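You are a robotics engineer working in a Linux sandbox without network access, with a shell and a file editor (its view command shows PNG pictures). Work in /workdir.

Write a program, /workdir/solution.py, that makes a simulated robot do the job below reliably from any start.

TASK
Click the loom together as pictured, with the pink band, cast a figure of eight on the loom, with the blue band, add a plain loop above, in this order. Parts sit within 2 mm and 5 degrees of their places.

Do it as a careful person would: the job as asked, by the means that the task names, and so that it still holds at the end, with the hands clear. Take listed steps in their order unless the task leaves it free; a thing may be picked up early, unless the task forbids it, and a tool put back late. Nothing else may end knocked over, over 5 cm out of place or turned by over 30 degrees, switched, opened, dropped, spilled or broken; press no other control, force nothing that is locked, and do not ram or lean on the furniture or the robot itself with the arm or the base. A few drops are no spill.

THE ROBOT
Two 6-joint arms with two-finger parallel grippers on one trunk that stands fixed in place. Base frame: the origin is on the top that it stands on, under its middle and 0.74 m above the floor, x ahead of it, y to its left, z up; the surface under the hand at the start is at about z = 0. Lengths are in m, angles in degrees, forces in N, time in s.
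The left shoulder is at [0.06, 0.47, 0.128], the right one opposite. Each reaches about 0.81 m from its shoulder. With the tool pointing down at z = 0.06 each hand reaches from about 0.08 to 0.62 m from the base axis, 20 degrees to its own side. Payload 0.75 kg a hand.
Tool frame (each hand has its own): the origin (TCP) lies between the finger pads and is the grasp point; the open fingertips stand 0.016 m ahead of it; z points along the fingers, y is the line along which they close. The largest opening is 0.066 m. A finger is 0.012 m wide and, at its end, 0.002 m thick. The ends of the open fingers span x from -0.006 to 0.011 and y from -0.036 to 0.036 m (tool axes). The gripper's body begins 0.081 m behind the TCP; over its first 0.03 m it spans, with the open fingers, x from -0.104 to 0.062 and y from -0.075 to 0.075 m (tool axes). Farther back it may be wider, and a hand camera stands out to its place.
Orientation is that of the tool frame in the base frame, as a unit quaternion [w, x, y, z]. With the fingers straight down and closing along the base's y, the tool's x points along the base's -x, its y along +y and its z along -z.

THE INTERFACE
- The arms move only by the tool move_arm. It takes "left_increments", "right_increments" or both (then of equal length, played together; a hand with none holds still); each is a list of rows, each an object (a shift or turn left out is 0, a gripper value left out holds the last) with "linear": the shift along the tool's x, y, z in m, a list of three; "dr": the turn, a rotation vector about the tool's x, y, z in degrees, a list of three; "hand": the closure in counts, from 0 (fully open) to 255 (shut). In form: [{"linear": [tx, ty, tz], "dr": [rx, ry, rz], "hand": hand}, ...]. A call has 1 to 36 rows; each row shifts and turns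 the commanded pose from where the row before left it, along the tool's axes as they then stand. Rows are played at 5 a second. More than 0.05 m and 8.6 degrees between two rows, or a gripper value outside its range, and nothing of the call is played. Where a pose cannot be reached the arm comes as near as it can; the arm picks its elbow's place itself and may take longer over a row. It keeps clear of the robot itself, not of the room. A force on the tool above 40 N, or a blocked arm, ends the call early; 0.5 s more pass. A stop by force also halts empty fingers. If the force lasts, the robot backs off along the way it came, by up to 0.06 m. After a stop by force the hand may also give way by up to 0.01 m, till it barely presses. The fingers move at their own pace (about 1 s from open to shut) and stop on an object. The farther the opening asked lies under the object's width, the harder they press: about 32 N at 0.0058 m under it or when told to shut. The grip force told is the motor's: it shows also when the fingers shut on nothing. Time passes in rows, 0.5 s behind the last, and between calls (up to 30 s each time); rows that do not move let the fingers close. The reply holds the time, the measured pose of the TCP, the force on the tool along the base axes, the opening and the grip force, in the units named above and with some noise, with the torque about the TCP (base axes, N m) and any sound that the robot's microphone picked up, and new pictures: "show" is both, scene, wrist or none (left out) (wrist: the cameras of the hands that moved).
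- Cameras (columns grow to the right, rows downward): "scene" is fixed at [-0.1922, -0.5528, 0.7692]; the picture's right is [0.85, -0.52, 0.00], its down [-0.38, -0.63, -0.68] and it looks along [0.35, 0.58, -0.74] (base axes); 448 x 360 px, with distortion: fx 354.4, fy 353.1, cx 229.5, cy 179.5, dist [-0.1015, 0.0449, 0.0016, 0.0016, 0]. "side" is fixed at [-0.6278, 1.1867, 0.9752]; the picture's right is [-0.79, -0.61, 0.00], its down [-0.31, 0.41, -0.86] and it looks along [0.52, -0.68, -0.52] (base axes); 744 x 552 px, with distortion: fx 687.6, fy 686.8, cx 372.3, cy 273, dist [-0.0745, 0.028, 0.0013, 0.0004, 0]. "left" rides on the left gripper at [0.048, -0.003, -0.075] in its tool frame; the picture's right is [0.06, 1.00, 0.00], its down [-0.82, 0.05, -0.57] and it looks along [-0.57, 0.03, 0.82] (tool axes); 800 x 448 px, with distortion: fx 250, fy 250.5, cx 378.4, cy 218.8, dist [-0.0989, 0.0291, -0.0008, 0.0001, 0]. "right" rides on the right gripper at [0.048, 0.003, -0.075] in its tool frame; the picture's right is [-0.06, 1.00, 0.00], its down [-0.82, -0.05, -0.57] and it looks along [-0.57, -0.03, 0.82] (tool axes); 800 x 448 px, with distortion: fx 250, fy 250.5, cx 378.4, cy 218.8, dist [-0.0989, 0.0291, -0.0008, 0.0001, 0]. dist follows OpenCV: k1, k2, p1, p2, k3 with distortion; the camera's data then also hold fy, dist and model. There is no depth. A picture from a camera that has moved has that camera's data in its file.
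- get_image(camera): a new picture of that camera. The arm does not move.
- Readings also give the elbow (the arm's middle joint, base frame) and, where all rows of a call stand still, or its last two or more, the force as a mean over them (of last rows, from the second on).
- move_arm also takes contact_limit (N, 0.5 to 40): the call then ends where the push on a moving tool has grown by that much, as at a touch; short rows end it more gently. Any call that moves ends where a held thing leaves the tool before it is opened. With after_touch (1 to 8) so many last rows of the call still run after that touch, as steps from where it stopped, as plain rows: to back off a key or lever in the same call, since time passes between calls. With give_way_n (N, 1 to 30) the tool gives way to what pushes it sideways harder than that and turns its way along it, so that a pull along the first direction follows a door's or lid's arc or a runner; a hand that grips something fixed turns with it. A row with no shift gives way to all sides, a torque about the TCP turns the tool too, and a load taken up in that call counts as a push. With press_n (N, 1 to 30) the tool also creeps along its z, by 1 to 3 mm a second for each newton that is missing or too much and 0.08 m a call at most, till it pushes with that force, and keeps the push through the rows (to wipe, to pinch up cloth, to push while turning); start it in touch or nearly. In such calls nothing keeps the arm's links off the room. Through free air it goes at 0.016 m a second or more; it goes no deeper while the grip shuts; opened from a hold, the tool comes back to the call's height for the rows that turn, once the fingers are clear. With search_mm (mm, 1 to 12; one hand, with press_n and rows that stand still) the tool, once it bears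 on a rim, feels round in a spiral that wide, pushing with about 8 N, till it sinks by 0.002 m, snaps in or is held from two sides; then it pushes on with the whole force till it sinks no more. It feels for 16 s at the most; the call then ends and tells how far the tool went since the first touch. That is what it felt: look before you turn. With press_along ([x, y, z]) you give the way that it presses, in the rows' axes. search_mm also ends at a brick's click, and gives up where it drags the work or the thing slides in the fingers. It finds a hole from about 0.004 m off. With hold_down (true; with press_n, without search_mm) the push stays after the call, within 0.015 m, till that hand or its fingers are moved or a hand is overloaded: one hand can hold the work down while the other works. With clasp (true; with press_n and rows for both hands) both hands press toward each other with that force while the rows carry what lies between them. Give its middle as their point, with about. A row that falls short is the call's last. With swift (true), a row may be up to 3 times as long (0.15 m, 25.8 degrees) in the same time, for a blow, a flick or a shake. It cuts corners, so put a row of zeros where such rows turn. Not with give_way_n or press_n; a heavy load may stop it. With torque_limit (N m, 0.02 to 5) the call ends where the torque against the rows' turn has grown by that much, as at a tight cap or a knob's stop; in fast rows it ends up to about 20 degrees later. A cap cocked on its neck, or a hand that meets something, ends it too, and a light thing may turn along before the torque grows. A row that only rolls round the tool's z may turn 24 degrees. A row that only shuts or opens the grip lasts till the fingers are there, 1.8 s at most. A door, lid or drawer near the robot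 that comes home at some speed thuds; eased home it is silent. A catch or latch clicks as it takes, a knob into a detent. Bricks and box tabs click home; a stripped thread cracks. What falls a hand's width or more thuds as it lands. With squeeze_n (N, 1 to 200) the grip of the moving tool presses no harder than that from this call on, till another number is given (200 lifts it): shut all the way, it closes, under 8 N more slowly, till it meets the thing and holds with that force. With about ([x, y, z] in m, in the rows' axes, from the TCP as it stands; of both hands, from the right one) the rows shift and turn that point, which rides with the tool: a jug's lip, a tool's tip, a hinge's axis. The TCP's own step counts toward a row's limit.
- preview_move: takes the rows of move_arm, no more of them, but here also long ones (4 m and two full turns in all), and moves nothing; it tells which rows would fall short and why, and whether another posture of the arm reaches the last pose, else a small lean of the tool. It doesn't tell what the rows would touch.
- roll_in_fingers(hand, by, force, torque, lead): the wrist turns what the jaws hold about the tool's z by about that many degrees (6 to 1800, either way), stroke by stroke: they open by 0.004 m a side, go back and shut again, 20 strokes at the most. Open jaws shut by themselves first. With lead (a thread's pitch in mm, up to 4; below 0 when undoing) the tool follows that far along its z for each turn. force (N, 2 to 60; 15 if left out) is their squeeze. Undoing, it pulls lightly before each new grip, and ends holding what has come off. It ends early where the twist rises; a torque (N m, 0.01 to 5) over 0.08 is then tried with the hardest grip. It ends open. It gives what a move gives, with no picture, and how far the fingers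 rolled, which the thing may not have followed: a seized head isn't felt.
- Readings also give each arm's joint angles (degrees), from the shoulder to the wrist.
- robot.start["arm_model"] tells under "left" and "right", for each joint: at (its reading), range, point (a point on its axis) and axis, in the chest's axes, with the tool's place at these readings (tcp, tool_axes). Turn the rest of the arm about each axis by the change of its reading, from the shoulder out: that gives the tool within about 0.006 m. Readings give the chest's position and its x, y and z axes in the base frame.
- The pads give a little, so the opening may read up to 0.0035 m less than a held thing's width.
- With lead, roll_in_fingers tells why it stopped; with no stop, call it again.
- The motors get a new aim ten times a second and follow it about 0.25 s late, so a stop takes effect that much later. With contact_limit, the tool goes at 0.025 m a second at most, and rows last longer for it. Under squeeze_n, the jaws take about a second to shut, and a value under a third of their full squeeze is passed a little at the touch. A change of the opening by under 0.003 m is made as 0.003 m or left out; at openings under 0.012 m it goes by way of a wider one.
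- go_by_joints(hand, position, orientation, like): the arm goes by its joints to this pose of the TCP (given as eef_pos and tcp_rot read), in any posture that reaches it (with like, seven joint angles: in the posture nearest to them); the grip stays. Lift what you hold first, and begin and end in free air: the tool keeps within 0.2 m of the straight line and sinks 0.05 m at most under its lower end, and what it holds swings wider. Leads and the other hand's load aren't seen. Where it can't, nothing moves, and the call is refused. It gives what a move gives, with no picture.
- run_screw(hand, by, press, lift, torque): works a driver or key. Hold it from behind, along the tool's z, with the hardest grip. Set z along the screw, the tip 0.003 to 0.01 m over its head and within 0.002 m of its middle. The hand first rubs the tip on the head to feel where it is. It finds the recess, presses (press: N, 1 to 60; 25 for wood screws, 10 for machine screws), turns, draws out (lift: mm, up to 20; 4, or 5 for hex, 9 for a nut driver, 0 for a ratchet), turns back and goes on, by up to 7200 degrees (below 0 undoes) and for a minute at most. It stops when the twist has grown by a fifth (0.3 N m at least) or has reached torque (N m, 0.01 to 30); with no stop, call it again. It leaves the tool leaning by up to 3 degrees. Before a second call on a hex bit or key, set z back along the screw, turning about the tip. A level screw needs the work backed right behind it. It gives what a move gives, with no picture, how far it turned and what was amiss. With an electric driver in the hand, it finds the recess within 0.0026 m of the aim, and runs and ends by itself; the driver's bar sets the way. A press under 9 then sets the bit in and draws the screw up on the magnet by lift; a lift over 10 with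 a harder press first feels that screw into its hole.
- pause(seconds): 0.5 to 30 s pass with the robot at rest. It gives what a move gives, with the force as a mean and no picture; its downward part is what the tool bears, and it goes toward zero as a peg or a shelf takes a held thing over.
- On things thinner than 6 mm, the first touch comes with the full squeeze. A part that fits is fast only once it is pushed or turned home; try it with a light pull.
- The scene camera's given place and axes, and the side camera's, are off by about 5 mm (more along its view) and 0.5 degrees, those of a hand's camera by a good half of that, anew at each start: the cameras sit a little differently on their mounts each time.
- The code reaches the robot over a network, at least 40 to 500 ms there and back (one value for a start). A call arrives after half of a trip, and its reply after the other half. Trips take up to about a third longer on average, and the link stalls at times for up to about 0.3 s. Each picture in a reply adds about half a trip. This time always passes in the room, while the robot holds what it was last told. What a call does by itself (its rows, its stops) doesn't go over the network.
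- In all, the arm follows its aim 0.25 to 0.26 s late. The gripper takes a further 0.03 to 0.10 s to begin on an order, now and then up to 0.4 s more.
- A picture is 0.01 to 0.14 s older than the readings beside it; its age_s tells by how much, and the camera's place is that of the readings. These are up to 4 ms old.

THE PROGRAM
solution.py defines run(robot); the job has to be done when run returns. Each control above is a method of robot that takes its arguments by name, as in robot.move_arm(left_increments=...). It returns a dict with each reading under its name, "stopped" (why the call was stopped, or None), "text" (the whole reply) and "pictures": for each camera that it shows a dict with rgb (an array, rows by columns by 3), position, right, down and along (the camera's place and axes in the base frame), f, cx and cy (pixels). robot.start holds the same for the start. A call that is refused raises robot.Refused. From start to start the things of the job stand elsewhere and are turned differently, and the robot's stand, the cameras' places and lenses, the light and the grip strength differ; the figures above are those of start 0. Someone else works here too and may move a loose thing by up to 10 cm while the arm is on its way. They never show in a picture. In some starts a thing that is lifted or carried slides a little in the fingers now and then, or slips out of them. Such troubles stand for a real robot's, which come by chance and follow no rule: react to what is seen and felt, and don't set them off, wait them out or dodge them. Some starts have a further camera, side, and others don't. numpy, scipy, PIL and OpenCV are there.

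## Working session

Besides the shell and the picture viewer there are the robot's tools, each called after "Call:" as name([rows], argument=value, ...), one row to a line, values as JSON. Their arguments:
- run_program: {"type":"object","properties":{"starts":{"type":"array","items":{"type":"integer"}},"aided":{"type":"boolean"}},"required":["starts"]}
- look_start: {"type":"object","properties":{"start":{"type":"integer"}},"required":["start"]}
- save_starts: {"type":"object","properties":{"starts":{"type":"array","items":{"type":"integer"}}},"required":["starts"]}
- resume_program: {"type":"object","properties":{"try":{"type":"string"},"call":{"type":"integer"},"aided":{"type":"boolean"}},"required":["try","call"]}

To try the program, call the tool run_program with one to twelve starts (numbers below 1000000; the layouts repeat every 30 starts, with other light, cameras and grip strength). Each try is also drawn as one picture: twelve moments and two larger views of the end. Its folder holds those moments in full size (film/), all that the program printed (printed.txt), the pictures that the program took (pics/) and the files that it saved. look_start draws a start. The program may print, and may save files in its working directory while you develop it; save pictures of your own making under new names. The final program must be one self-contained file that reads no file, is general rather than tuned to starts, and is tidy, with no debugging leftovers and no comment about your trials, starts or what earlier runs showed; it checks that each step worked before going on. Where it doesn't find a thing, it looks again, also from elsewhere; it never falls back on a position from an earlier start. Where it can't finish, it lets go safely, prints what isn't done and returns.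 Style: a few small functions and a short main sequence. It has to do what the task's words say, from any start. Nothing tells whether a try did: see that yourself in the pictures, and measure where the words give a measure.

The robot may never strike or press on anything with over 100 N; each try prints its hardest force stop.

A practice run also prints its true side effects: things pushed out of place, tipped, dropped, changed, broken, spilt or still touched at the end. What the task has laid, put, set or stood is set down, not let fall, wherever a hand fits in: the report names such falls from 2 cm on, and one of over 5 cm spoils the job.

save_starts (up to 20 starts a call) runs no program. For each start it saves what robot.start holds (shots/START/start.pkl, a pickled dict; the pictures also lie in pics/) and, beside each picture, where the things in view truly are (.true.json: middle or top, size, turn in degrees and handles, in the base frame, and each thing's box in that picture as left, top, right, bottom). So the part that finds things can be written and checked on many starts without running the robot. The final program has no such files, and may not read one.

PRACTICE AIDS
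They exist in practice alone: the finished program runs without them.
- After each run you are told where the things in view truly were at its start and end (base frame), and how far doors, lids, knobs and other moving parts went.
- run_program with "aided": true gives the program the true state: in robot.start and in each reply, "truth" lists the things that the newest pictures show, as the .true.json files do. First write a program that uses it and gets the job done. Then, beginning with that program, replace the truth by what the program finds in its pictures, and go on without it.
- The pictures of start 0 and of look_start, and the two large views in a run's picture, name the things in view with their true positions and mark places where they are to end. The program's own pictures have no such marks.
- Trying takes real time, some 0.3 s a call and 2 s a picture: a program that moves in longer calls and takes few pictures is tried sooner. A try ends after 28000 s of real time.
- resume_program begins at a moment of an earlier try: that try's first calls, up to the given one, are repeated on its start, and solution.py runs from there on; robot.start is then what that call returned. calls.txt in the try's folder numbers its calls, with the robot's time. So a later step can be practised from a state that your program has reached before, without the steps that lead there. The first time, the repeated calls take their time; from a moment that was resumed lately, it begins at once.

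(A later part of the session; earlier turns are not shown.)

```bash
cd /workdir; cat src/30_arm.py src/40_scene.py
```

```text
# ---------------------------------------------------------------- arms

SHOULDER = np.array([0.06, 0.47, 0.128])
UPPER_ARM = np.array([0.05955, 0.0, 0.3])
FOREARM, HAND = 0.3, 0.2
JOINT_LOW = np.array([-170, -100, 16, -170, 8, -171])
JOINT_HIGH = np.array([170, 66, 174, 170, 121, 171])
SLACK = np.array([0.12, 0.95, 0.45, 0.12, 0.18, 0.2])
STIFFNESS = np.array([4, 6, 6, 1.5, 2.7, 1])
STILL = np.array([0.025, 0.03, 0.03, 0.05, 0.05, 0.1])
FULL_OPEN, TOUCH = 0.066, 4.0
TIP = np.array([2.5, 0.0, 15.3]) * MM

# Outermost points of the hand behind the fingers (tool axes, mm).
HAND_HULL = np.array([[x, y, z] for x in (-25, 25) for y in (-75, 0, 75) for z in (-81, -111)]
                     + [[x, y, z] for x, z in ((-104, -100), (-80, -88), (-100, -135)) for y in (-23, 23)]
                     + [[x, y, z] for x, z in ((62, -75), (48, -66)) for y in (-10, 10)]
                     + [[x, y, z] for x in (-35, 35) for y in (-35, 35) for z in (-150, -225)]) * MM
NOTHING = np.zeros((0, 3))


class Arm:
    """One arm: its calibrated kinematics, and motion that makes up for its joints' friction."""

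    def __init__(self, robot, side):
        self.robot, self.side, self.sign = robot, side, 1 if side == 'left' else -1
        self.shoulder = SHOULDER * [1, self.sign, 1]
        self.offsets = np.zeros(6)
        self.stand = self.tweak = np.eye(4)
        self.table_tint = np.zeros(2)
        self.load, self.snapped = NOTHING, False
        self.read(robot.start)
        self.aim, self.slack = self.joints.copy(), SLACK
        self.sense, self.driven = np.zeros(6), np.zeros(6, bool)
        picture = robot.start['pictures'][side]
        camera = shift(*picture['position'])
        camera[:3, :3] = Rotation.from_matrix(np.c_[picture['right'], picture['down'], picture['along']]).as_matrix()
        self.mount = inv(self.forward(self.joints)) @ camera
        self.open_view = View(self, picture)
        self.open_view.width = FULL_OPEN

    def forward(self, q):
        s = self.sign
        return (shift(*self.shoulder) @ turn('z', -s * q[0]) @ turn('y', q[1]) @ shift(*UPPER_ARM)
                @ turn('y', q[2] - 90) @ shift(FOREARM) @ turn('x', -s * q[3]) @ turn('y', q[4])
                @ shift(HAND) @ turn('x', -s * q[5]) @ turn('y', 90))

    def backward(self, pose):
        """Joint angles for a tool pose, elbow up; they are NaN out of reach."""
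        x, y, z = pose[:3, 3] - HAND * pose[:3, 2] - self.shoulder
        out, upper = np.hypot(x, y), norm(UPPER_ARM)
        cosine = (upper ** 2 + out ** 2 + z ** 2 - FOREARM ** 2) / (2 * upper * np.hypot(out, z))
        if abs(cosine) > 1:
            return np.full(6, np.nan)
        rise = np.arctan2(z, out) + np.arccos(cosine)
        swing, lean, dip = np.degrees([np.arctan2(y, x), np.arctan2(UPPER_ARM[2], UPPER_ARM[0]) - rise,
                                       np.arctan2(upper * np.sin(rise) - z, out - upper * np.cos(rise))])
        wrist = (turn('z', swing) @ turn('y', dip)).T @ pose @ turn('y', -90)
        roll, bend, spin = np.degrees([np.arctan2(wrist[1, 0], -wrist[2, 0]), np.arccos(np.clip(wrist[0, 0], -1, 1)),
                                       np.arctan2(wrist[0, 1], wrist[0, 2])])
        return np.array([-self.sign * swing, lean, 90 + dip - lean, -self.sign * roll, bend, -self.sign * spin])

    def read(self, reply):
        """Take in a reply; the joint readings are rounded, so the tool's position refines them."""
        self.reply = reply
        joints = np.delete(reply[self.side + '_joint angles'], 2)
        places = np.array([self.forward(joints + step)[:3, 3] for step in np.eye(7, 6, -1) * 0.1]) / MM
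        slope = (places[1:] - places[0]) / 0.1
        miss = np.array(reply[self.side + '_eef_pos']) / MM - places[0]
        self.joints = joints + slope @ np.linalg.solve(slope.T @ slope + 4 * np.eye(3), miss)
        self.width = reply[self.side + '_width']
        self.force = np.array(reply.get(self.side + '_mean force', reply[self.side + '_wrist_force']))
        self.snapped |= 'snap' in reply.get('text', '')

    @property
    def pose(self):
        """Where the tool truly is."""
        return self.pose_at(self.joints)

    def pose_at(self, joints):
        return self.tweak @ self.stand @ self.forward(joints + self.offsets)

    def solve(self, pose):
        """The joint readings at which the tool truly has this pose."""
        joints = self.backward(inv(self.tweak @ self.stand) @ pose) - self.offsets
        joints[5] = wrap(joints[5])
        return joints

    def reaches(self, pose, margin=0.0):
        joints = self.solve(pose)
        return bool(((joints > JOINT_LOW + margin) & (joints < JOINT_HIGH - margin)).all())

    def sees(self, pose, points):
        """Which of these points the camera would see past the open fingers, with the tool at this pose."""
        return sample(self.open_view.free, self.open_view.project(points, pose @ self.mount)[None])[0] > 0.99

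    def elbow(self, joints):
        """The corner of the upper arm, which swings out behind the shoulder when the hand comes near."""
        return carry(shift(*self.shoulder) @ turn('z', -self.sign * joints[0]) @ turn('y', joints[1]), UPPER_ARM * [0, 0, 1])

    def line_to(self, goal, stride=0.03, swing=7.0):
        """Joint angles along a straight way to the goal that starts and ends gently."""
        start, last = self.pose, self.solve(goal)
        axis = np.cross(start[:3, 2], goal[:3, 2])
        lean = axis / (norm(axis) + 1e-12) * np.degrees(np.arctan2(norm(axis), start[:3, 2] @ goal[:3, 2]))
        lean = np.r_[0, 0, 0, lean @ start[:3, :3]]
        spin = yaw_of(inv(start @ nudge(lean)) @ goal)

        def way(shares):
            joints = np.array([self.solve(shift(*t * (goal - start)[:3, 3]) @ start @ nudge(t * lean)
                                          @ turn('z', t * spin)) for t in shares])
            joints[:, 5] = np.unwrap(np.r_[self.joints[5], joints[:, 5]], period=360)[1:]
            return joints

        if np.isnan(way(np.linspace(0, 1, 9))).any():
            raise Trouble('a place is out of reach')
        spin += self.sign * (way(np.linspace(0, 1, 9))[-1, 5] - last[5])
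        count = int(np.ceil(max(norm((goal - start)[:3, 3]) / stride, np.hypot(norm(lean), spin) / swing)))
        joints = way(eased(count))
        if not ((joints > JOINT_LOW - 3) & (joints < JOINT_HIGH + 3)).all():
            raise Trouble('a way is out of reach')
        return joints

    def play(self, rows, **options):
        """Send rows to the arm, in as many calls as they need."""
        for first in range(0, len(rows), 36):
            extra = options if first + 36 >= len(rows) else {}
            self.read(self.robot.move_arm(**{self.side + '_increments': rows[first:first + 36]}, **extra))
            if self.reply['stopped']:
                self.aim = self.joints.copy()
                raise Trouble('the %s arm was stopped (%s)' % (self.side, self.reply['stopped']))
        return self.reply

    def rows_to(self, aim):
        """Rows that take the motors' aim to these joint angles."""
        step = step_between(self.forward(self.aim), self.forward(aim))
        self.aim = aim
        return rows_for(step, int(np.ceil(max(norm(step[:3]) / 48, norm(step[3:]) / 8.4, 1))))

    def may_go(self, stops):
        """Whether the robot lets the arm go through these joint angles, with their slack, past its own body."""
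        stops = [self.aim, *stops] + [stops[-1] + SLACK * [0, lean, 1, 0, 0, 0] for lean in (-1, 1)]
        poses = [self.forward(a + share * (b - a)) for a, b in zip(stops, stops[1:]) for share in (0, 0.25, 0.5, 0.75)]
        rows = [rows_for(step_between(a, b), 1)[0] for a, b in zip(poses, poses[1:] + [self.forward(stops[-1])])]
        return 'fall short' not in self.robot.preview_move(**{self.side + '_increments': rows})['text']

    def follow(self, way, opening=None):
        """Go through joint angles, each joint's aim leading by the slack that its friction leaves."""
        rows, start, reached, sense = [], self.joints, self.joints, np.zeros(6)
        idle = np.where(self.driven, self.joints, self.aim)
        for joints in way:
            moving = abs(joints - reached) > STILL
            sense = np.where(moving, np.sign(joints - reached), sense)
            reached = np.where(moving, joints, reached)
            rows += self.rows_to(np.where(sense == 0, idle, reached + sense * self.slack))
        if opening is not None:
            rows[0]['hand'] = counts_for(opening)
        self.driven = sense != 0
        self.play(rows + [{}])
        TRACE.append((self.side, start, reached, self.joints, sense, self.sense, self.slack, self.force, len(rows)))  #DBG
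        if self.force[2] < TOUCH:
            self.learn_slack(sense, abs(reached - start), (reached - self.joints) * sense)
        self.sense = np.where(self.driven, sense, self.sense)

    def learn_slack(self, sense, travel, lag):
        """After a free move, learn from each joint's lag how wide its slack is and where its aim lies in it."""
        turned_back = (sense * self.sense < 0) & (travel < 3)
        self.slack = np.clip(self.slack + turned_back * np.clip(lag - 0.15 * SLACK, -0.4, 0.4) / 4, SLACK / 2, 1.5 * SLACK)
        lead = np.where(sense == 0, np.clip(self.aim - self.joints, -self.slack, self.slack), sense * self.slack)
        trust = np.where((lag > 0.6 * travel) | (travel.max() > 3), 1, 0.5)
        self.aim = self.aim + trust * (self.joints + lead - self.aim)

    def move(self, goal, stride=0.03, **options):
        self.follow(self.line_to(goal, stride), **options)

    def slope(self):
        """How the tool steps (base axes; mm and degrees) for a degree of each joint."""
        steps = [step_between(self.pose, self.pose_at(self.joints + 0.1 * joint)) / 0.1 for joint in np.eye(6)]
        return np.kron(np.eye(2), self.pose[:3, :3]) @ np.transpose(steps)

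    def correction(self, goal, least):
        """The joint steps to a goal near by; shoulder and elbow rest if theirs is under least."""
        miss = np.kron(np.eye(2), self.pose[:3, :3]) @ step_between(self.pose, goal)
        slope = self.slope()
        for joint in (1, 2):
            slope[:, joint] *= abs(np.linalg.lstsq(slope, miss, rcond=1e-4)[0][joint]) > least[joint - 1]
        return np.linalg.lstsq(slope, miss, rcond=1e-4)[0]

    def settle(self, goal, across=0.6, upright=1.0, tries=8):
        """Correct until the tool is within so many mm of the goal, level and in height."""
        for _ in range(tries):
            miss = (self.pose - goal)[:3, 3] / MM
            TRACE.append(('settle', _, miss, step_between(goal, self.pose)[3:]))  #DBG
            if norm(miss[:2]) < across and abs(miss[2]) < upright and norm(step_between(goal, self.pose)[3:]) < 1.2:
                return True
            self.follow([self.joints + self.correction(goal, (0.3, 0.12))])
        return False

    def swung_to(self, height):
        """The joint angles with which the shoulder alone brings the tool to this height."""
        joints = self.joints.copy()
        for _ in range(2):
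            joints[1] += (height - self.pose_at(joints)[2, 3]) / MM / self.slope()[2, 1]
        return joints

    def land(self, goal, across, depth=0.0):
        """Come down onto a goal from just over it, and on by some depth, unless the tool touches something before.

        The shoulder lowers the tool only while the other joints keep it within so many mm of its line.
        """
        for count in range(20):
            height = (self.pose - goal)[2, 3]
            if height < 0.6 * MM - depth or self.force[2] > TOUCH:
                break
            landing = self.pose_at(self.swung_to(goal[2, 3]))
            miss = step_between(goal, landing)
            TRACE.append(('land', count, miss, height / MM, self.force))  #DBG
            steps = self.correction(self.pose @ inv(landing) @ goal, (0, 0.2))
            if height < 0.6 * MM or norm(miss * [1, 1, 1, 0.3, 0.3, 0.6]) < across * (1 + count / 10) + height / MM / 4:
                steps = self.swung_to(self.pose[2, 3] - min(0.7 * (height + depth), max(height / 2, 2.5 * MM))) - self.joints
            elif height / MM - steps[1] * self.slope()[2, 1] > 1.5:
                steps[1] = 0
            self.follow([self.joints + steps])

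    def push(self, force):
        """Bring the force on the tool toward one that is straight up and this strong."""
        torques = np.degrees(self.slope()[:3].T * MM) @ ([0, 0, force] - self.force)
        self.play(self.rows_to(self.aim - torques / STIFFNESS) + [{}] * 3)

    def relax(self):
        """Aim at where the arm is, so that it neither presses nor creeps."""
        self.play(self.rows_to(self.joints.copy()))

    def grip(self, opening, squeeze=200):
        self.play([{'hand': counts_for(opening)}] + [{}] * 2, squeeze_n=squeeze)

    def look(self):
        """A picture from this hand's camera, once the arm has come to rest."""
        view = View(self, self.play([{}], show='wrist')['pictures'][self.side])
        note_view(view)  #DBG
        return view


def rows_for(step, count):
    return [{'linear': ((nudge(step * k / count)[:3, :3].T @ step[:3]) * MM / count).tolist(),
             'dr': (step[3:] / count).tolist()} for k in range(count)]


def finger_points(opening):
    """Points on the outside of both fingers, from their ends up."""
    return np.array([[x, side * (opening / MM / 2 + inner + 0.4 * up * inner), TIP[2] / MM - up]
                     for up in (0, 5, 10, 17, 25, 35, 50) for x in (-1.5 - 0.36 * up, 2.5, 6.5 + 0.21 * up)
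                     for side in (-1, 1) for inner in (0, 1)]) * MM


def eased(count):
    """Shares of a way of so many full steps that starts and ends gently."""
    speeds = np.r_[0.5, np.ones(count), 0.5] if count > 1 else np.ones(1)
    return np.cumsum(speeds) / speeds.sum()


def way_through(stops):
    """Joint angles in small steps through these stops."""
    lengths = np.r_[0, np.cumsum((abs(np.diff(stops, axis=0)) / [4, 4, 5, 7, 7, 7]).max(1) + 1e-6)]
    shares = eased(int(np.ceil(lengths[-1]))) * lengths[-1]
    return np.transpose([np.interp(shares, lengths, angles) for angles in np.transpose(stops)])


def counts_for(opening):
    return int(np.clip(round(255 * (1 - opening / FULL_OPEN)), 0, 255))


# ---------------------------------------------------------------- the table

MAP_STEP = 0.002
MAP_X, MAP_Y = np.arange(-0.24, 0.6, MAP_STEP), np.arange(-0.7, 0.7, MAP_STEP)
MAP = np.stack(np.meshgrid(MAP_X, MAP_Y, [0.0], indexing='ij'), -1)[:, :, 0]
# The robot's own feet, shoulders and mast, as upright cylinders: x, y to both sides, radius, height.
FIXTURES = [(0.06, 0.47, 0.105, 0.04), (-0.08, 0.47, 0.09, 0.09), (0.06, 0.47, 0.06, 0.2),
            (0.0, 0.0, 0.057, 0.085), (-0.025, 0.0, 0.03, 1.0), (-0.065, 0.0, 0.03, 1.0), (-0.105, 0.0, 0.03, 1.0)]
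STAND = 0.11
# The board and the band stand, as boxes: how far ahead of the board's middle, half sizes, height.
FITTINGS = [(0, (0.043, 0.141), 0.011), (0, (0.012, 0.163), 0.006), (0, (0.025, 0.101), 0.017),
            (STAND, (0.014, 0.052), 0.015), (STAND, (0.013, 0.073), 0.006), (STAND, (0.003, 0.036), 0.025)]
PARK, HUB = (0.27, 0.47, 0.24), (0.24, 0.25, 0.18)
SURVEY = [(0.3, 0.4, -15), (0.3, 0.14, -15), (0.24, 0.3, 0), (0.2, 0.14, 0), (0.08, 0.2, 0), (-0.03, 0.22, 10)]


def mapped(views, measure, height=0.0, cells=MAP):
    """For each cell of the table map, the mean of measure(view) over the views that show it, the nearest first."""
    total, weights = np.zeros(cells.shape[:2]), np.full(cells.shape[:2], 1e-9)
    for view in views:
        pixels = view.project(cells + [0, 0, height])
        weight = sample(view.free, pixels) / norm(cells - view.pose[:3, 3], axis=-1) ** 4
        total += weight * sample(np.float32(measure(view)), pixels)
        weights += weight
    return total / weights


def shows_table(view):
    colours = cv2.blur(view.rgb, (3, 3))
    blue, magenta = view.tints(colours)
    return (abs(blue) < 0.075) & (abs(magenta) < 0.05) & (colours.mean(-1) > 60)


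def shows_board(view):
    colours = cv2.blur(view.rgb, (3, 3))
    blue, magenta = view.tints(colours)
    return (blue > 0.3) & (abs(magenta) < 0.15) & (colours.mean(-1) > 55)


def on_map(values, points):
    return ndimage.map_coordinates(values, ((points[:, :2] - MAP[0, 0, :2]) / MAP_STEP).T, order=0, mode='nearest')


def raise_box(heights, pose, half, top):
    """Enter a box with these half sizes, round a pose, in a map of heights."""
    corners = carry(pose, [[x * half[0], y * half[1], 0] for x, y in ((-1, -1), (-1, 1), (1, 1), (1, -1))])
    cells = (corners[:, 1::-1] - MAP[0, 0, 1::-1]) / MAP_STEP
    box = cv2.fillConvexPoly(np.zeros(heights.shape, np.uint8), np.int32(cells.round()), 1) > 0
    heights[box] = np.maximum(heights[box], top)


class Scene:
    """What is known of the table: the board's pose, bare places and how high things stand."""

    def __init__(self, robot):
        self.robot = robot
        self.arms = [Arm(robot, 'left'), Arm(robot, 'right')]
        self.board = self.casting = None
        self.fixed = self.heights = np.zeros(MAP.shape[:2])
        self.table = np.zeros(MAP.shape[:2], bool)
        self.loose, self.seated = [], []
        self.sides = -0.63, 0.63

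    def raised(self, arm, pose, height):
        """Joint angles for this pose lifted to a height, and drawn toward the shoulder as far as that needs."""
        inward = (arm.shoulder - pose[:3, 3]) * [1, 1, 0]
        inward *= np.sign(norm(inward) - 0.3) / norm(inward)
        poses = (shift(*inward * back + [0, 0, max(height - pose[2, 3], 0)]) @ pose for back in np.arange(0, 0.2, 0.01))
        return arm.solve(next((lifted for lifted in poses if arm.reaches(lifted)), pose))

    def travel(self, arm, goal, **options):
        """Take the hand through free air, by the lowest way that clears everything."""
        if not arm.reaches(goal, -1):
            raise Trouble('a place is out of reach')
        ends = arm.joints, arm.solve(goal)
        hub = arm.solve(shift(*np.array(HUB) * [1, arm.sign, 1]) @ DOWN)
        hub[5] = (ends[0][5] + ends[1][5]) / 2
        ways = [way_through(ends)] + [way_through([ends[0], self.raised(arm, arm.pose, height), *middle,
                                                   self.raised(arm, goal, height), ends[1]])
                                      for middle in ([], [hub]) for height in (0.055, 0.07, 0.085, 0.105, 0.13, 0.18)]
        hull = np.r_[HAND_HULL, finger_points(arm.width), finger_points(options.get('opening', 0)), arm.load]
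        heights = ndimage.maximum_filter(self.heights, 15)

        def cost(way):
            room = np.array([self.clearance(arm, joints, hull, heights) for joints in way])
            top = max(arm.pose_at(joints)[2, 3] for joints in way)
            return (np.maximum(20 - room / MM, 0) ** 2).sum() + len(way) + 0.5 * top / MM

        way = min(ways, key=cost)
        TRACE.append(('travel', SPY.n, [round(self.clearance(arm, joints, hull, heights) / MM) for joints in way], round(max(arm.pose_at(joints)[2, 3] for joints in way) / MM)))  #DBG
        arm.follow(way, **options)

    def park(self, arm):
        arm.tweak = np.eye(4)
        self.travel(arm, shift(*np.array(PARK) * [1, arm.sign, 1]) @ DOWN)

    def make_way(self, arm):
        other = self.arms[arm.sign > 0]
        if norm(other.pose[:3, 3] - np.array(PARK) * [1, other.sign, 1]) > 0.03:
            self.park(other)

    def survey(self, arm):
        """Pictures of this arm's half of the table."""
        views = []
        for x, y, tilt in SURVEY:
            self.travel(arm, flat(x, y * arm.sign, 0, 0.21) @ turn('y', tilt) @ DOWN, opening=FULL_OPEN)
            views.append(arm.look())
        return views

    def map_heights(self, views):
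        """Whatever large hides the table ahead is taken to rise like a leaning card."""
        bare = mapped(views, shows_table) > 0.7
        hidden = ndimage.binary_opening(~bare & (MAP[..., 0] > self.board[0, 3] + 0.125), np.ones((24, 40)))
        beyond_foot = np.cumsum(np.maximum.accumulate(hidden), 0) * MAP_STEP
        self.fixed = ndimage.maximum_filter(np.minimum(2 * beyond_foot + 0.012 * (beyond_foot > 0), 0.27), (5, 13))
        self.table = ndimage.minimum_filter(ndimage.maximum_filter(bare, 21), 21)
        self.sides = MAP_Y[bare[(MAP_X > 0.15) & (MAP_X < 0.4)].mean(0) > 0.3][[0, -1]]
        for ahead, half, top in FITTINGS:
            raise_box(self.fixed, self.board @ shift(ahead), half, top)
        for x, y, radius, top in FIXTURES:
            self.fixed[np.hypot(MAP[..., 0] - x, abs(MAP[..., 1]) - y) < radius] = top
        self.map_parts()

    def map_parts(self, without=None):
        self.heights = self.fixed.copy()
        for part in self.loose + self.seated:
            if part is not without:
                raise_box(self.heights, *part.box(part.pose))

    def height_at(self, points):
        return on_map(self.heights, points)

    def clearance(self, arm, joints, hull=HAND_HULL, heights=None):
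        """By how much the hand clears everything on the table, and the elbow the table's sides."""
        points, elbow = carry(arm.pose_at(joints), hull), arm.elbow(joints)[1]
        below = on_map(self.heights if heights is None else heights, points)
        return min((points[:, 2] - below).min(), elbow - self.sides[0] - 0.01, self.sides[1] - elbow - 0.01)

    def allows(self, arm, pose, room=0.012, margin=2.0):
        return arm.reaches(pose, margin) and self.clearance(arm, arm.solve(pose)) > room

    def permits(self, arm, poses):
        """Whether the robot's own guard lets the tool take these poses, one after the other."""
        near = poses[-1][:3, 3]
        if norm((near - arm.shoulder)[:2]) > 0.24 and norm(near[:2]) > 0.2:
            return True
        hub = arm.solve(shift(*np.array(HUB) * [1, arm.sign, 1]) @ DOWN)
        return arm.may_go([hub, self.raised(arm, poses[0], 0.13)] + [arm.solve(pose) for pose in poses])

    def find_board(self, views):
        """A first guess of the board's pose: the blue-grey patch of its size."""
        blue = mapped(views, shows_board, BOARD_TOP) > 0.4
        labels, count = ndimage.label(ndimage.binary_opening(ndimage.binary_closing(blue, iterations=4), iterations=6))
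        guesses = []
        for label in range(1, count + 1):
            centre, size, angle = cv2.minAreaRect(np.float32(MAP[labels == label][:, :2] / MM))
            miss = norm(np.sort(size) * MM - 2 * BOARD_HALF)
            guesses.append((miss, *np.array(centre) * MM, wrap(2 * (angle + 90 * (size[0] > size[1]))) / 2))
        if not guesses or min(guesses)[0] > 0.12:
            return None
        return flat(*min(guesses)[1:])

    def board_views(self, arm, count=8):
        """Pictures of the board from postures that differ as much as they can."""
        poses = [self.board @ flat(0, aside * arm.sign, yaw, height) @ turn('y', tilt) @ DOWN @ shift(-back)
                 for aside in (0.03, 0.1, 0.17, 0.24) for yaw in range(0, 360, 45)
                 for tilt, height, back in ((0, 0.07, 0.02), (0, 0.13, 0.03), (30, 0.09, 0.03), (-20, 0.09, 0.0))]
        poses = [pose for pose in poses if self.allows(arm, pose, 0.04, 6)]
        rim = carry(self.board, [[x * BOARD_HALF[0], y * BOARD_HALF[1], 0] for x in (-1, 1) for y in (-1, -0.5, 0, 0.5, 1)])
        poses = [pose for pose in poses if arm.sees(pose, rim).sum() > 6]
        joints = np.array([arm.solve(pose) for pose in poses]).reshape(-1, 6)
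        if len(poses) < 4:
            raise Trouble('the board cannot be seen from enough sides')
        chosen = [int(abs(joints[:, 5]).argmin())]
        while len(chosen) < min(count, len(poses)):
            apart = norm((joints[:, None] - joints[chosen]) * [2, 1, 1, 1, 1, 0.4], axis=-1)
            chosen.append(int(apart.min(1).argmax()))
        views = []
        for index in sorted(chosen, key=lambda i: joints[i, 5]):
            self.travel(arm, poses[index])
            views.append(arm.look())
        return views

    def calibrate(self, views):
        """Fit joint offsets, camera mounts and the board's pose to pictures of the board and of the fingers."""
        mounts, board = [arm.mount for arm in self.arms], self.board
        doubt = np.r_[np.tile([2.5] * 6 + [2, 3, 4, 0.3, 0.3, 0.3] + [4, 2, 0.7, 0.2, 0.25, 0.01], 2), 30, 30, 10]

        def adopt(x):
            for arm, mount, part in zip(self.arms, mounts, (x[:18], x[18:36])):
                arm.offsets, arm.mount = part[:6], mount @ nudge(part[6:12])
                arm.stand = shift(*arm.shoulder) @ nudge(part[12:]) @ shift(*-arm.shoulder)
            self.board = board @ nudge([x[36], x[37], 0, 0, 0, x[38]])

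        def camera(view):
            return inv(self.board) @ view.arm.pose_at(view.joints) @ view.arm.mount

        def weigh(information, noise):
            return np.linalg.cholesky(inv(inv(information + 1e-6 * np.eye(6)) + np.diag(np.square(noise)))).T

        def misses(x):
            adopt(x)
            return np.concatenate([x / doubt] + [weight @ step_between(seen, view.arm.mount if own else camera(view))
                                                 for view, own, seen, weight in sights])

        fingers = []
        for view in views:
            seen, information, count = fit_fingers(view, view.arm.mount)
            if count > 50:
                fingers.append((view, True, seen, weigh(information, [0.6] * 3 + [0.1] * 3)))
        x = np.zeros(39)
        for spread, reaches in ((15, (60, 35, 20, 10, 5, 3)), (5, (20, 10, 5, 3)), (2, (8, 4, 3))):
            sights = list(fingers)
            for view in views:
                seen, information, count = fit_board(view, camera(view), [spread] * 3 + [spread / 3] * 3, reaches)
                if count > 60:
                    sights.append((view, False, seen, weigh(information, [0.3] * 3 + [0.09] * 3)))
            fit = least_squares(misses, x, loss='soft_l1', max_nfev=12, diff_step=None, x_scale=doubt)
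            x = fit.x
            adopt(x)
            cost = fit.cost  #DBG
        for view in views:
            view.pose = self.board @ camera(view)
        note_calibration(self, sights, views); say('calib', len(fingers), len(sights) - len(fingers), round(cost))  #DBG

    def prepare(self):
        """Look the table over and calibrate both arms; gives the pictures."""
        views = []
        for arm in self.arms:
            self.park(arm)
        for arm in self.arms:
            own = self.survey(arm)
            arm.table_tint = np.median(np.concatenate(
                [np.reshape([tint[:150:4, 200:600:4] for tint in view.tints()], (2, -1)) for view in own], 1), 1)
            views += own
            self.park(arm)
        self.board = self.find_board(views)
        if self.board is None:
            raise Trouble('the loom board was not found')
        self.map_heights(views)
        for arm in self.arms:
            views += self.board_views(arm)
            self.park(arm)
        self.calibrate(views)
        self.map_heights(views)
        return views
```

```bash
cd /workdir; cat src/50_handling.py
```

```text
# ---------------------------------------------------------------- the parts as they are handled

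# The tool's pose on a part, the opening to come with, the width to expect and the squeeze.
Grip = namedtuple('Grip', 'pose opening width squeeze')


def reach_down(lean, yaw):
    """The tool's pose round the lowest point of its fingertips, leaning about the line along which they close."""
    corner = TIP + np.array([(lean != 0) + 4.5 * np.sign(lean), 0, 0]) * MM
    return turn('z', yaw) @ turn('y', -lean) @ DOWN @ shift(*-corner)


class Cross:
    """A cross piece; its frame is in the middle of its underside, x along it."""

    name = 'cross piece'
    home_grips = [Grip(shift(z=5.5 * MM) @ reach_down(0, yaw), 0.026, 0.013, 200) for yaw in (0, 180)]
    spare_grips = [Grip(shift(z=1.5 * MM) @ reach_down(lean, yaw + way), opening, width, 15)
                   for lean in (0, 30, -30) for way, opening, width in ((0, 0.024, 0.013), (90, 0.05, 0.039)) for yaw in (0, 180)]
    rests = [np.eye(4)]
    hull = mirrored([(x, 7, z) for x in (10, 21) for z in (0, 9)])
    lead_in, play, ways, crown = 3 * MM, 0.9, (0, 180), (0, 0, 7.4 * MM)

    def __init__(self, pose):
        self.pose = pose

    def box(self, pose):
        return pose, (0.022, 0.008), pose[2, 3] + 0.009

    def grips(self, pose):
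        return self.home_grips + self.spare_grips

    def fit(self, view, guess, doubt):
        return fit_cross(view, guess, doubt)


class Bar:
    """A peg bar; its frame is in the middle of its underside, x along it and z along the pegs."""

    name = 'peg bar'
    home_grips = [Grip(shift(z=2 * MM) @ reach_down(0, yaw), 0.022, 0.008, 200) for yaw in (0, 180)]
    # Round two neighbouring pegs, with the fingers' lowest point on the table as the bar lies.
    peg_grips = [Grip(inv(ON_ITS_SIDE) @ shift(along * MM, -4.5 * MM, 0.5 * MM) @ reach_down(lean, yaw), 0.034, 0.025, 15)
                 for along in (0, -20, 20, -40, 40) for lean, yaw in ((47, 90), (-42, -90), (0, 90), (0, -90))]
    rests = [np.eye(4), ON_ITS_SIDE]
    hull = mirrored([(x, 4.4, z) for x in (10, 32, 54) for z in (0, PEG_TOP)])
    lead_in, play, ways, crown = 6.5 * MM, 1.3, (0,), (10 * MM, 0, PEG_TOP * MM)

    def __init__(self, pose):
        self.pose = pose

    def box(self, pose):
        middle = flat(*carry(pose, [0, 0, PEG_TOP / 2 * MM])[:2], yaw_of(pose))
        return middle, (0.055, 0.005 if upright(pose) else 0.012), pose[2, 3] + (0.023 if upright(pose) else 0.005)

    def grips(self, pose):
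        return self.home_grips if upright(pose) else self.peg_grips

    def fit(self, view, guess, doubt):
        pose, contrast = fit_bar(view, guess, doubt)
        view.count = contrast  #DBG
        return pose if contrast > 0.055 else None


def upright(pose):
    return pose[2, 2] > 0.7


def find_parts(scene, views):
    """Enter the loose parts that these pictures show."""
    scene.loose = []
    scene.map_parts()
    sightings = [(view, pose) for view in views for pose in spot_crosses(view)]
    for view, pose in sorted(sightings, key=lambda sighting: norm((sighting[0].pose - sighting[1])[:3, 3])):
        if scene.height_at(pose[None, :3, 3])[0] < 0.012 and all(
                norm((pose - part.pose)[:2, 3]) > 0.014 for part in scene.loose):
            pose = fit_cross(view, pose, resting(pose, 4, 8), (6, 3, 2))
            scene.loose += [Cross(pose)] * (pose is not None)
    scene.map_parts()
    open_table = scene.table & ~ndimage.binary_dilation(scene.heights > 0)
    bars = []
    for score, cell, yaw in spot_combs(mapped(views, sparkle, 4.5 * MM), open_table, MAP_STEP):
        pose = flat(*MAP[cell][:2], yaw)
        if score > 0.1 and all((abs(step_between(bar, pose)[:2]) > [100, 16]).any() for bar in bars):
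            bars.append(pose)
    scene.loose += [Bar(pose @ ON_ITS_SIDE) for pose in bars[:4]]
    scene.map_parts()


# ---------------------------------------------------------------- planning

def over(tool):
    """The pose from which a part is looked at before it is gripped."""
    return shift(z=0.03) @ tool @ shift(-0.01)


def can_hold(scene, arm, grip, pose, margin=2.0):
    """Whether the hand fits round a part at this pose, and can come and go."""
    tool = pose @ grip.pose
    if not all(scene.allows(arm, place, margin=margin) for place in (tool, over(tool))):
        return False
    fingers = carry(tool, finger_points(grip.opening))
    return bool((scene.height_at(fingers) <= np.maximum(fingers[:, 2], 0)).all())


def holds(scene, part, pose, margin=2.0):
    return ((arm, grip) for grip in part.grips(pose) for arm in scene.arms if can_hold(scene, arm, grip, pose, margin))


def free_places(scene, part, rest, toward):
    """Poses in which the part could rest on the open table, those on its way toward a goal first."""
    room = ndimage.distance_transform_edt(scene.table & (scene.heights == 0)) * MAP_STEP
    spots = MAP[::8, ::8][(room > 0.02)[::8, ::8] & (norm(MAP[::8, ::8], axis=-1) > 0.1)]
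    spots = spots[np.argsort(norm(spots - part.pose[:3, 3], axis=1) + 1.5 * norm(spots - toward[:3, 3], axis=1))][:500]
    for x, y, _ in spots:
        for yaw in sorted(range(0, 360, 30), key=lambda yaw: abs(wrap(yaw - yaw_of(toward)))):
            middle, half, _ = part.box(flat(x, y, yaw) @ rest)
            if on_map(room, carry(middle, np.linspace(-1, 1, 9)[:, None] * [half[0], 0, 0])).min() > half[1] + 0.014:
                yield flat(x, y, yaw) @ rest


def plan(scene, part, seats):
    """How many moves take the part to one of these seats, and the first move's arm, grip and goal."""
    scene.map_parts(without=part)
    ends = [(arm, grip, seat) for seat in seats for grip in part.home_grips for arm in scene.arms
            if scene.allows(arm, seat @ grip.pose) and scene.allows(arm, over(seat @ grip.pose))]
    ends.sort(key=lambda end: -ease(end[0], end[2] @ end[1].pose))

    def permitted(arm, grip, pose):
        return scene.permits(arm, [over(pose @ grip.pose), pose @ grip.pose])

    def moves(options, goals):
        return ((arm, grip, goal) for goal in goals for arm, grip in options if can_hold(scene, arm, grip, goal, 4))

    def finishes(pose, margin):
        return (end for end in ends if upright(pose) and can_hold(scene, *end[:2], pose, margin))

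    for arm, grip, seat in finishes(part.pose, 2):
        if permitted(arm, grip, part.pose) and permitted(arm, grip, seat):
            return 1, (arm, grip, seat)
    first = list(islice((hold for hold in holds(scene, part, part.pose) if permitted(*hold, part.pose)), 4))
    stands = list(islice((place for place in free_places(scene, part, np.eye(4), seats[0]) if any(finishes(place, 4))), 300))
    for move in moves(first, stands):
        if permitted(*move):
            return 2, move
    for rest in part.rests if first else []:
        for move in moves(first, free_places(scene, part, rest, seats[0])):
            if any(moves(list(islice(holds(scene, part, move[2], 4), 4)), stands[::3])) and permitted(*move):
                return 3, move
    raise Trouble('no way was found to bring a %s to its seat' % part.name)


def ease(arm, tool):
    """How comfortable a pose is: the arm not stretched and the wrist not wound up."""
    joints = arm.solve(tool)
    return min(joints[2], 70) - abs(joints[5]) / 30


# ---------------------------------------------------------------- handling

def resting(pose, across, spin):
    """The doubt about a part that rests on the table: it may only shift along it and spin."""
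    up = abs(pose[2, :3]).round()
    return np.r_[across * (1 - up), spin * up] + 0.02


def rise(arm, height=0.03):
    goal = shift(z=height) @ arm.pose
    for _ in range(3):
        if arm.pose[2, 3] < goal[2, 3] - 0.005:
            arm.move(goal, stride=0.012)


def descend(arm, tool):
    """Bring the open fingers down to a pose from over it."""
    arm.move(shift(z=0.014) @ tool)
    arm.settle(shift(z=0.014) @ tool, 1.5, 3.0, 3)
    for _ in range(3):
        arm.move(shift(z=0.006) @ tool, stride=0.004)
        n = len(TRACE)  #DBG
        arm.land(tool, 0.7)
        miss = (arm.pose - tool)[:3, 3] / MM
        say('  down', sum(t[0] == 'land' for t in TRACE[n:]), miss, step_between(tool, arm.pose)[3:], arm.force)  #DBG
        if miss[2] > -1.5 and norm(miss[:2]) < 1.5:
            break
    arm.relax()


def pick(scene, arm, part, grip):
    """Find the part again from close by, grip it and lift it; gives its pose in the tool's frame."""
    scene.travel(arm, over(part.pose @ grip.pose), opening=grip.opening)
    pose = part.fit(arm.look(), part.pose, resting(part.pose, 2, 3))
    say('  located', VIEWS[-1].name, VIEWS[-1].count, None if pose is None else step_between(part.pose, pose))  #DBG
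    if pose is None:
        raise Trouble('a %s is not where it was' % part.name)
    part.pose = pose
    descend(arm, pose @ grip.pose)
    arm.grip(0, grip.squeeze)
    say('  gripped', arm.width, step_between(pose @ grip.pose, arm.pose), arm.force)  #DBG
    if abs(arm.width - grip.width) > 0.003:
        raise Trouble('a %s was missed' % part.name)
    held = inv(arm.pose) @ pose
    held[1, 3] = inv(grip.pose)[1, 3]
    arm.load = carry(held, part.hull)
    rise(arm, 0.025)
    return held


def let_go(arm, opening):
    arm.relax()
    arm.grip(opening)
    arm.load = NOTHING
    rise(arm)


def measure_held(part, view, held, doubt):
    """The pose in the tool's frame of the part in the fingers, which may have slid there."""
    for spread in (1, 4):
        pose = part.fit(view, view.arm.pose @ held, np.multiply(doubt, spread))
        say('  in hand', view.name, view.count, None if pose is None else step_between(view.arm.pose @ held, pose), view.arm.width)  #DBG
        if pose is not None:
            return inv(view.arm.pose) @ pose
    raise Trouble('a %s has shifted in the fingers' % part.name)


def put_down(scene, arm, part, grip, held, goal):
    """Set the part down on the table."""
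    scene.travel(arm, shift(z=0.022) @ goal @ inv(held))
    held = measure_held(part, arm.look(), held, [1.0, 1.0, 1.0, 2, 2, 2])
    tool = goal @ inv(held)
    arm.move(shift(z=0.006) @ tool, stride=0.008)
    arm.land(tool, 1.5, 2 * MM)
    say('  put', step_between(goal, arm.pose @ held), arm.force)  #DBG
    part.pose = shift(*(arm.pose @ held - goal)[:2, 3]) @ goal
    let_go(arm, grip.opening)


def sight_board(scene, arm):
    """A picture, with the arm's calibration touched up so that it shows the board in its place."""
    view = arm.look()
    seen, _, count = fit_board(view, inv(scene.board) @ view.pose, [1.0] * 3 + [0.1] * 3, (8, 4, 3))
    if count > 60:
        arm.tweak = scene.board @ seen @ inv(view.pose) @ arm.tweak
        say('  tweak', count, (scene.board @ seen - view.pose)[:3, 3] / MM)  #DBG
        view.pose = scene.board @ seen
    return view


def press(arm, floor, most):
    """Push down ever harder until something snaps in; give up early if the tool stays high over its floor."""
    for force in range(7, most + 1, 3):
        if arm.snapped or force > 13 and (arm.pose - floor)[2, 3] > 3 * MM:
            break
        arm.push(force)
        say('  push', force, (arm.pose - floor)[:3, 3] / MM, arm.force, arm.snapped)  #DBG
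    arm.relax()


def insert(scene, arm, part, held, seat):
    """Line the held part up with its seat, lower it in and push."""
    scene.travel(arm, shift(z=0.03) @ seat @ inv(held))
    arm.snapped = False
    for x, y in ((0, 0), (0, 0), (0, 0), (0.8, 0), (-0.8, 0), (0, 0.7), (0, -0.7), (0, 0)):
        arm.move(shift(z=part.lead_in + 0.006) @ seat @ inv(held), stride=0.008)
        held = measure_held(part, sight_board(scene, arm), held, [2, 0.7, 0.6, 0.5, 1, 1.5])
        aim = seat @ shift(x * MM, y * MM)
        n = len(TRACE)  #DBG
        arm.land(shift(z=part.lead_in) @ aim @ inv(held), 0.4, part.lead_in)
        say('  landed', sum(t[0] == 'land' for t in TRACE[n:]), step_between(seat, arm.pose @ held), arm.force)  #DBG
        if norm(step_between(aim, arm.pose @ held)[:2]) < part.play:
            press(arm, aim @ inv(held), 28)
            if arm.snapped or (arm.pose @ held - seat)[2, 3] < 1.5 * MM:
                return


def thumb_in(arm, part, tool):
    """Press a part that lies in its seat home with the shut fingertips."""
    floor = shift(*carry(part.pose, part.crown) - carry(tool, TIP)) @ tool
    arm.grip(0)
    descend(arm, shift(z=MM) @ floor)
    press(arm, floor, 37)
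    rise(arm, 0.02)


def click_in(scene, arm, part, grip, held, seat):
    """Put the held part in its seat, and see that it snaps in there."""
    insert(scene, arm, part, held, seat)
    let_go(arm, grip.opening)
    pose = part.fit(sight_board(scene, arm), seat, [1, 1, 1, 0.5, 0.5, 1])
    say('  seated', arm.snapped, VIEWS[-1].name, VIEWS[-1].count, None if pose is None else step_between(seat, pose))  #DBG
    part.pose = seat
    if not arm.snapped and pose is not None and norm(step_between(seat, pose)[:2]) < 1.3:
        thumb_in(arm, part, seat @ grip.pose)
    if not arm.snapped:
        raise Trouble('a %s did not snap in' % part.name)
    scene.loose.remove(part)
    scene.seated.append(part)


def look_again(scene):
    views = []
    for arm in scene.arms:
        scene.make_way(arm)
        views += scene.survey(arm)
    find_parts(scene, views)
    say('found', [(p.name[0], p.pose[:2, 3] * 1e3) for p in scene.loose])  #DBG


def fill_seat(scene, kind, seat):
    """Bring the handiest part of a kind to a seat and click it in."""
    seats = [scene.board @ seat @ turn('z', yaw) for yaw in kind.ways]
    for _ in range(8):
        plans = []
        for part in scene.loose:
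            if isinstance(part, kind):
                try:
                    plans.append((*plan(scene, part, seats), part))
                except Trouble:
                    pass
        if not plans:
            if _ > 2: break
            look_again(scene)
            continue
        count, (arm, grip, goal), part = min(plans, key=lambda entry: entry[0])
        say(kind.name, count, arm.side, part.pose[:2, 3] / MM, '->', goal[:2, 3] / MM, np.round(yaw_of(goal)), 'tilt', np.round(np.degrees(np.arccos(-(part.pose @ grip.pose)[2, 2]))))  #DBG
        scene.map_parts(without=part)
        scene.make_way(arm)
        try:
            held = pick(scene, arm, part, grip)
            if count == 1:
                return click_in(scene, arm, part, grip, held, goal)
            put_down(scene, arm, part, grip, held, goal)
            checkpoint(scene, 'put down')  #DBG
        except Trouble as trouble:
            trouble_seen(scene, arm, trouble)  #DBG
            if 'snap' in str(trouble) or arm.width > 0.004 and abs(arm.width - grip.opening) > 0.003:
                raise
            let_go(arm, grip.opening)
            look_again(scene)
    raise Trouble('no %s could be brought to its seat' % kind.name)
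```

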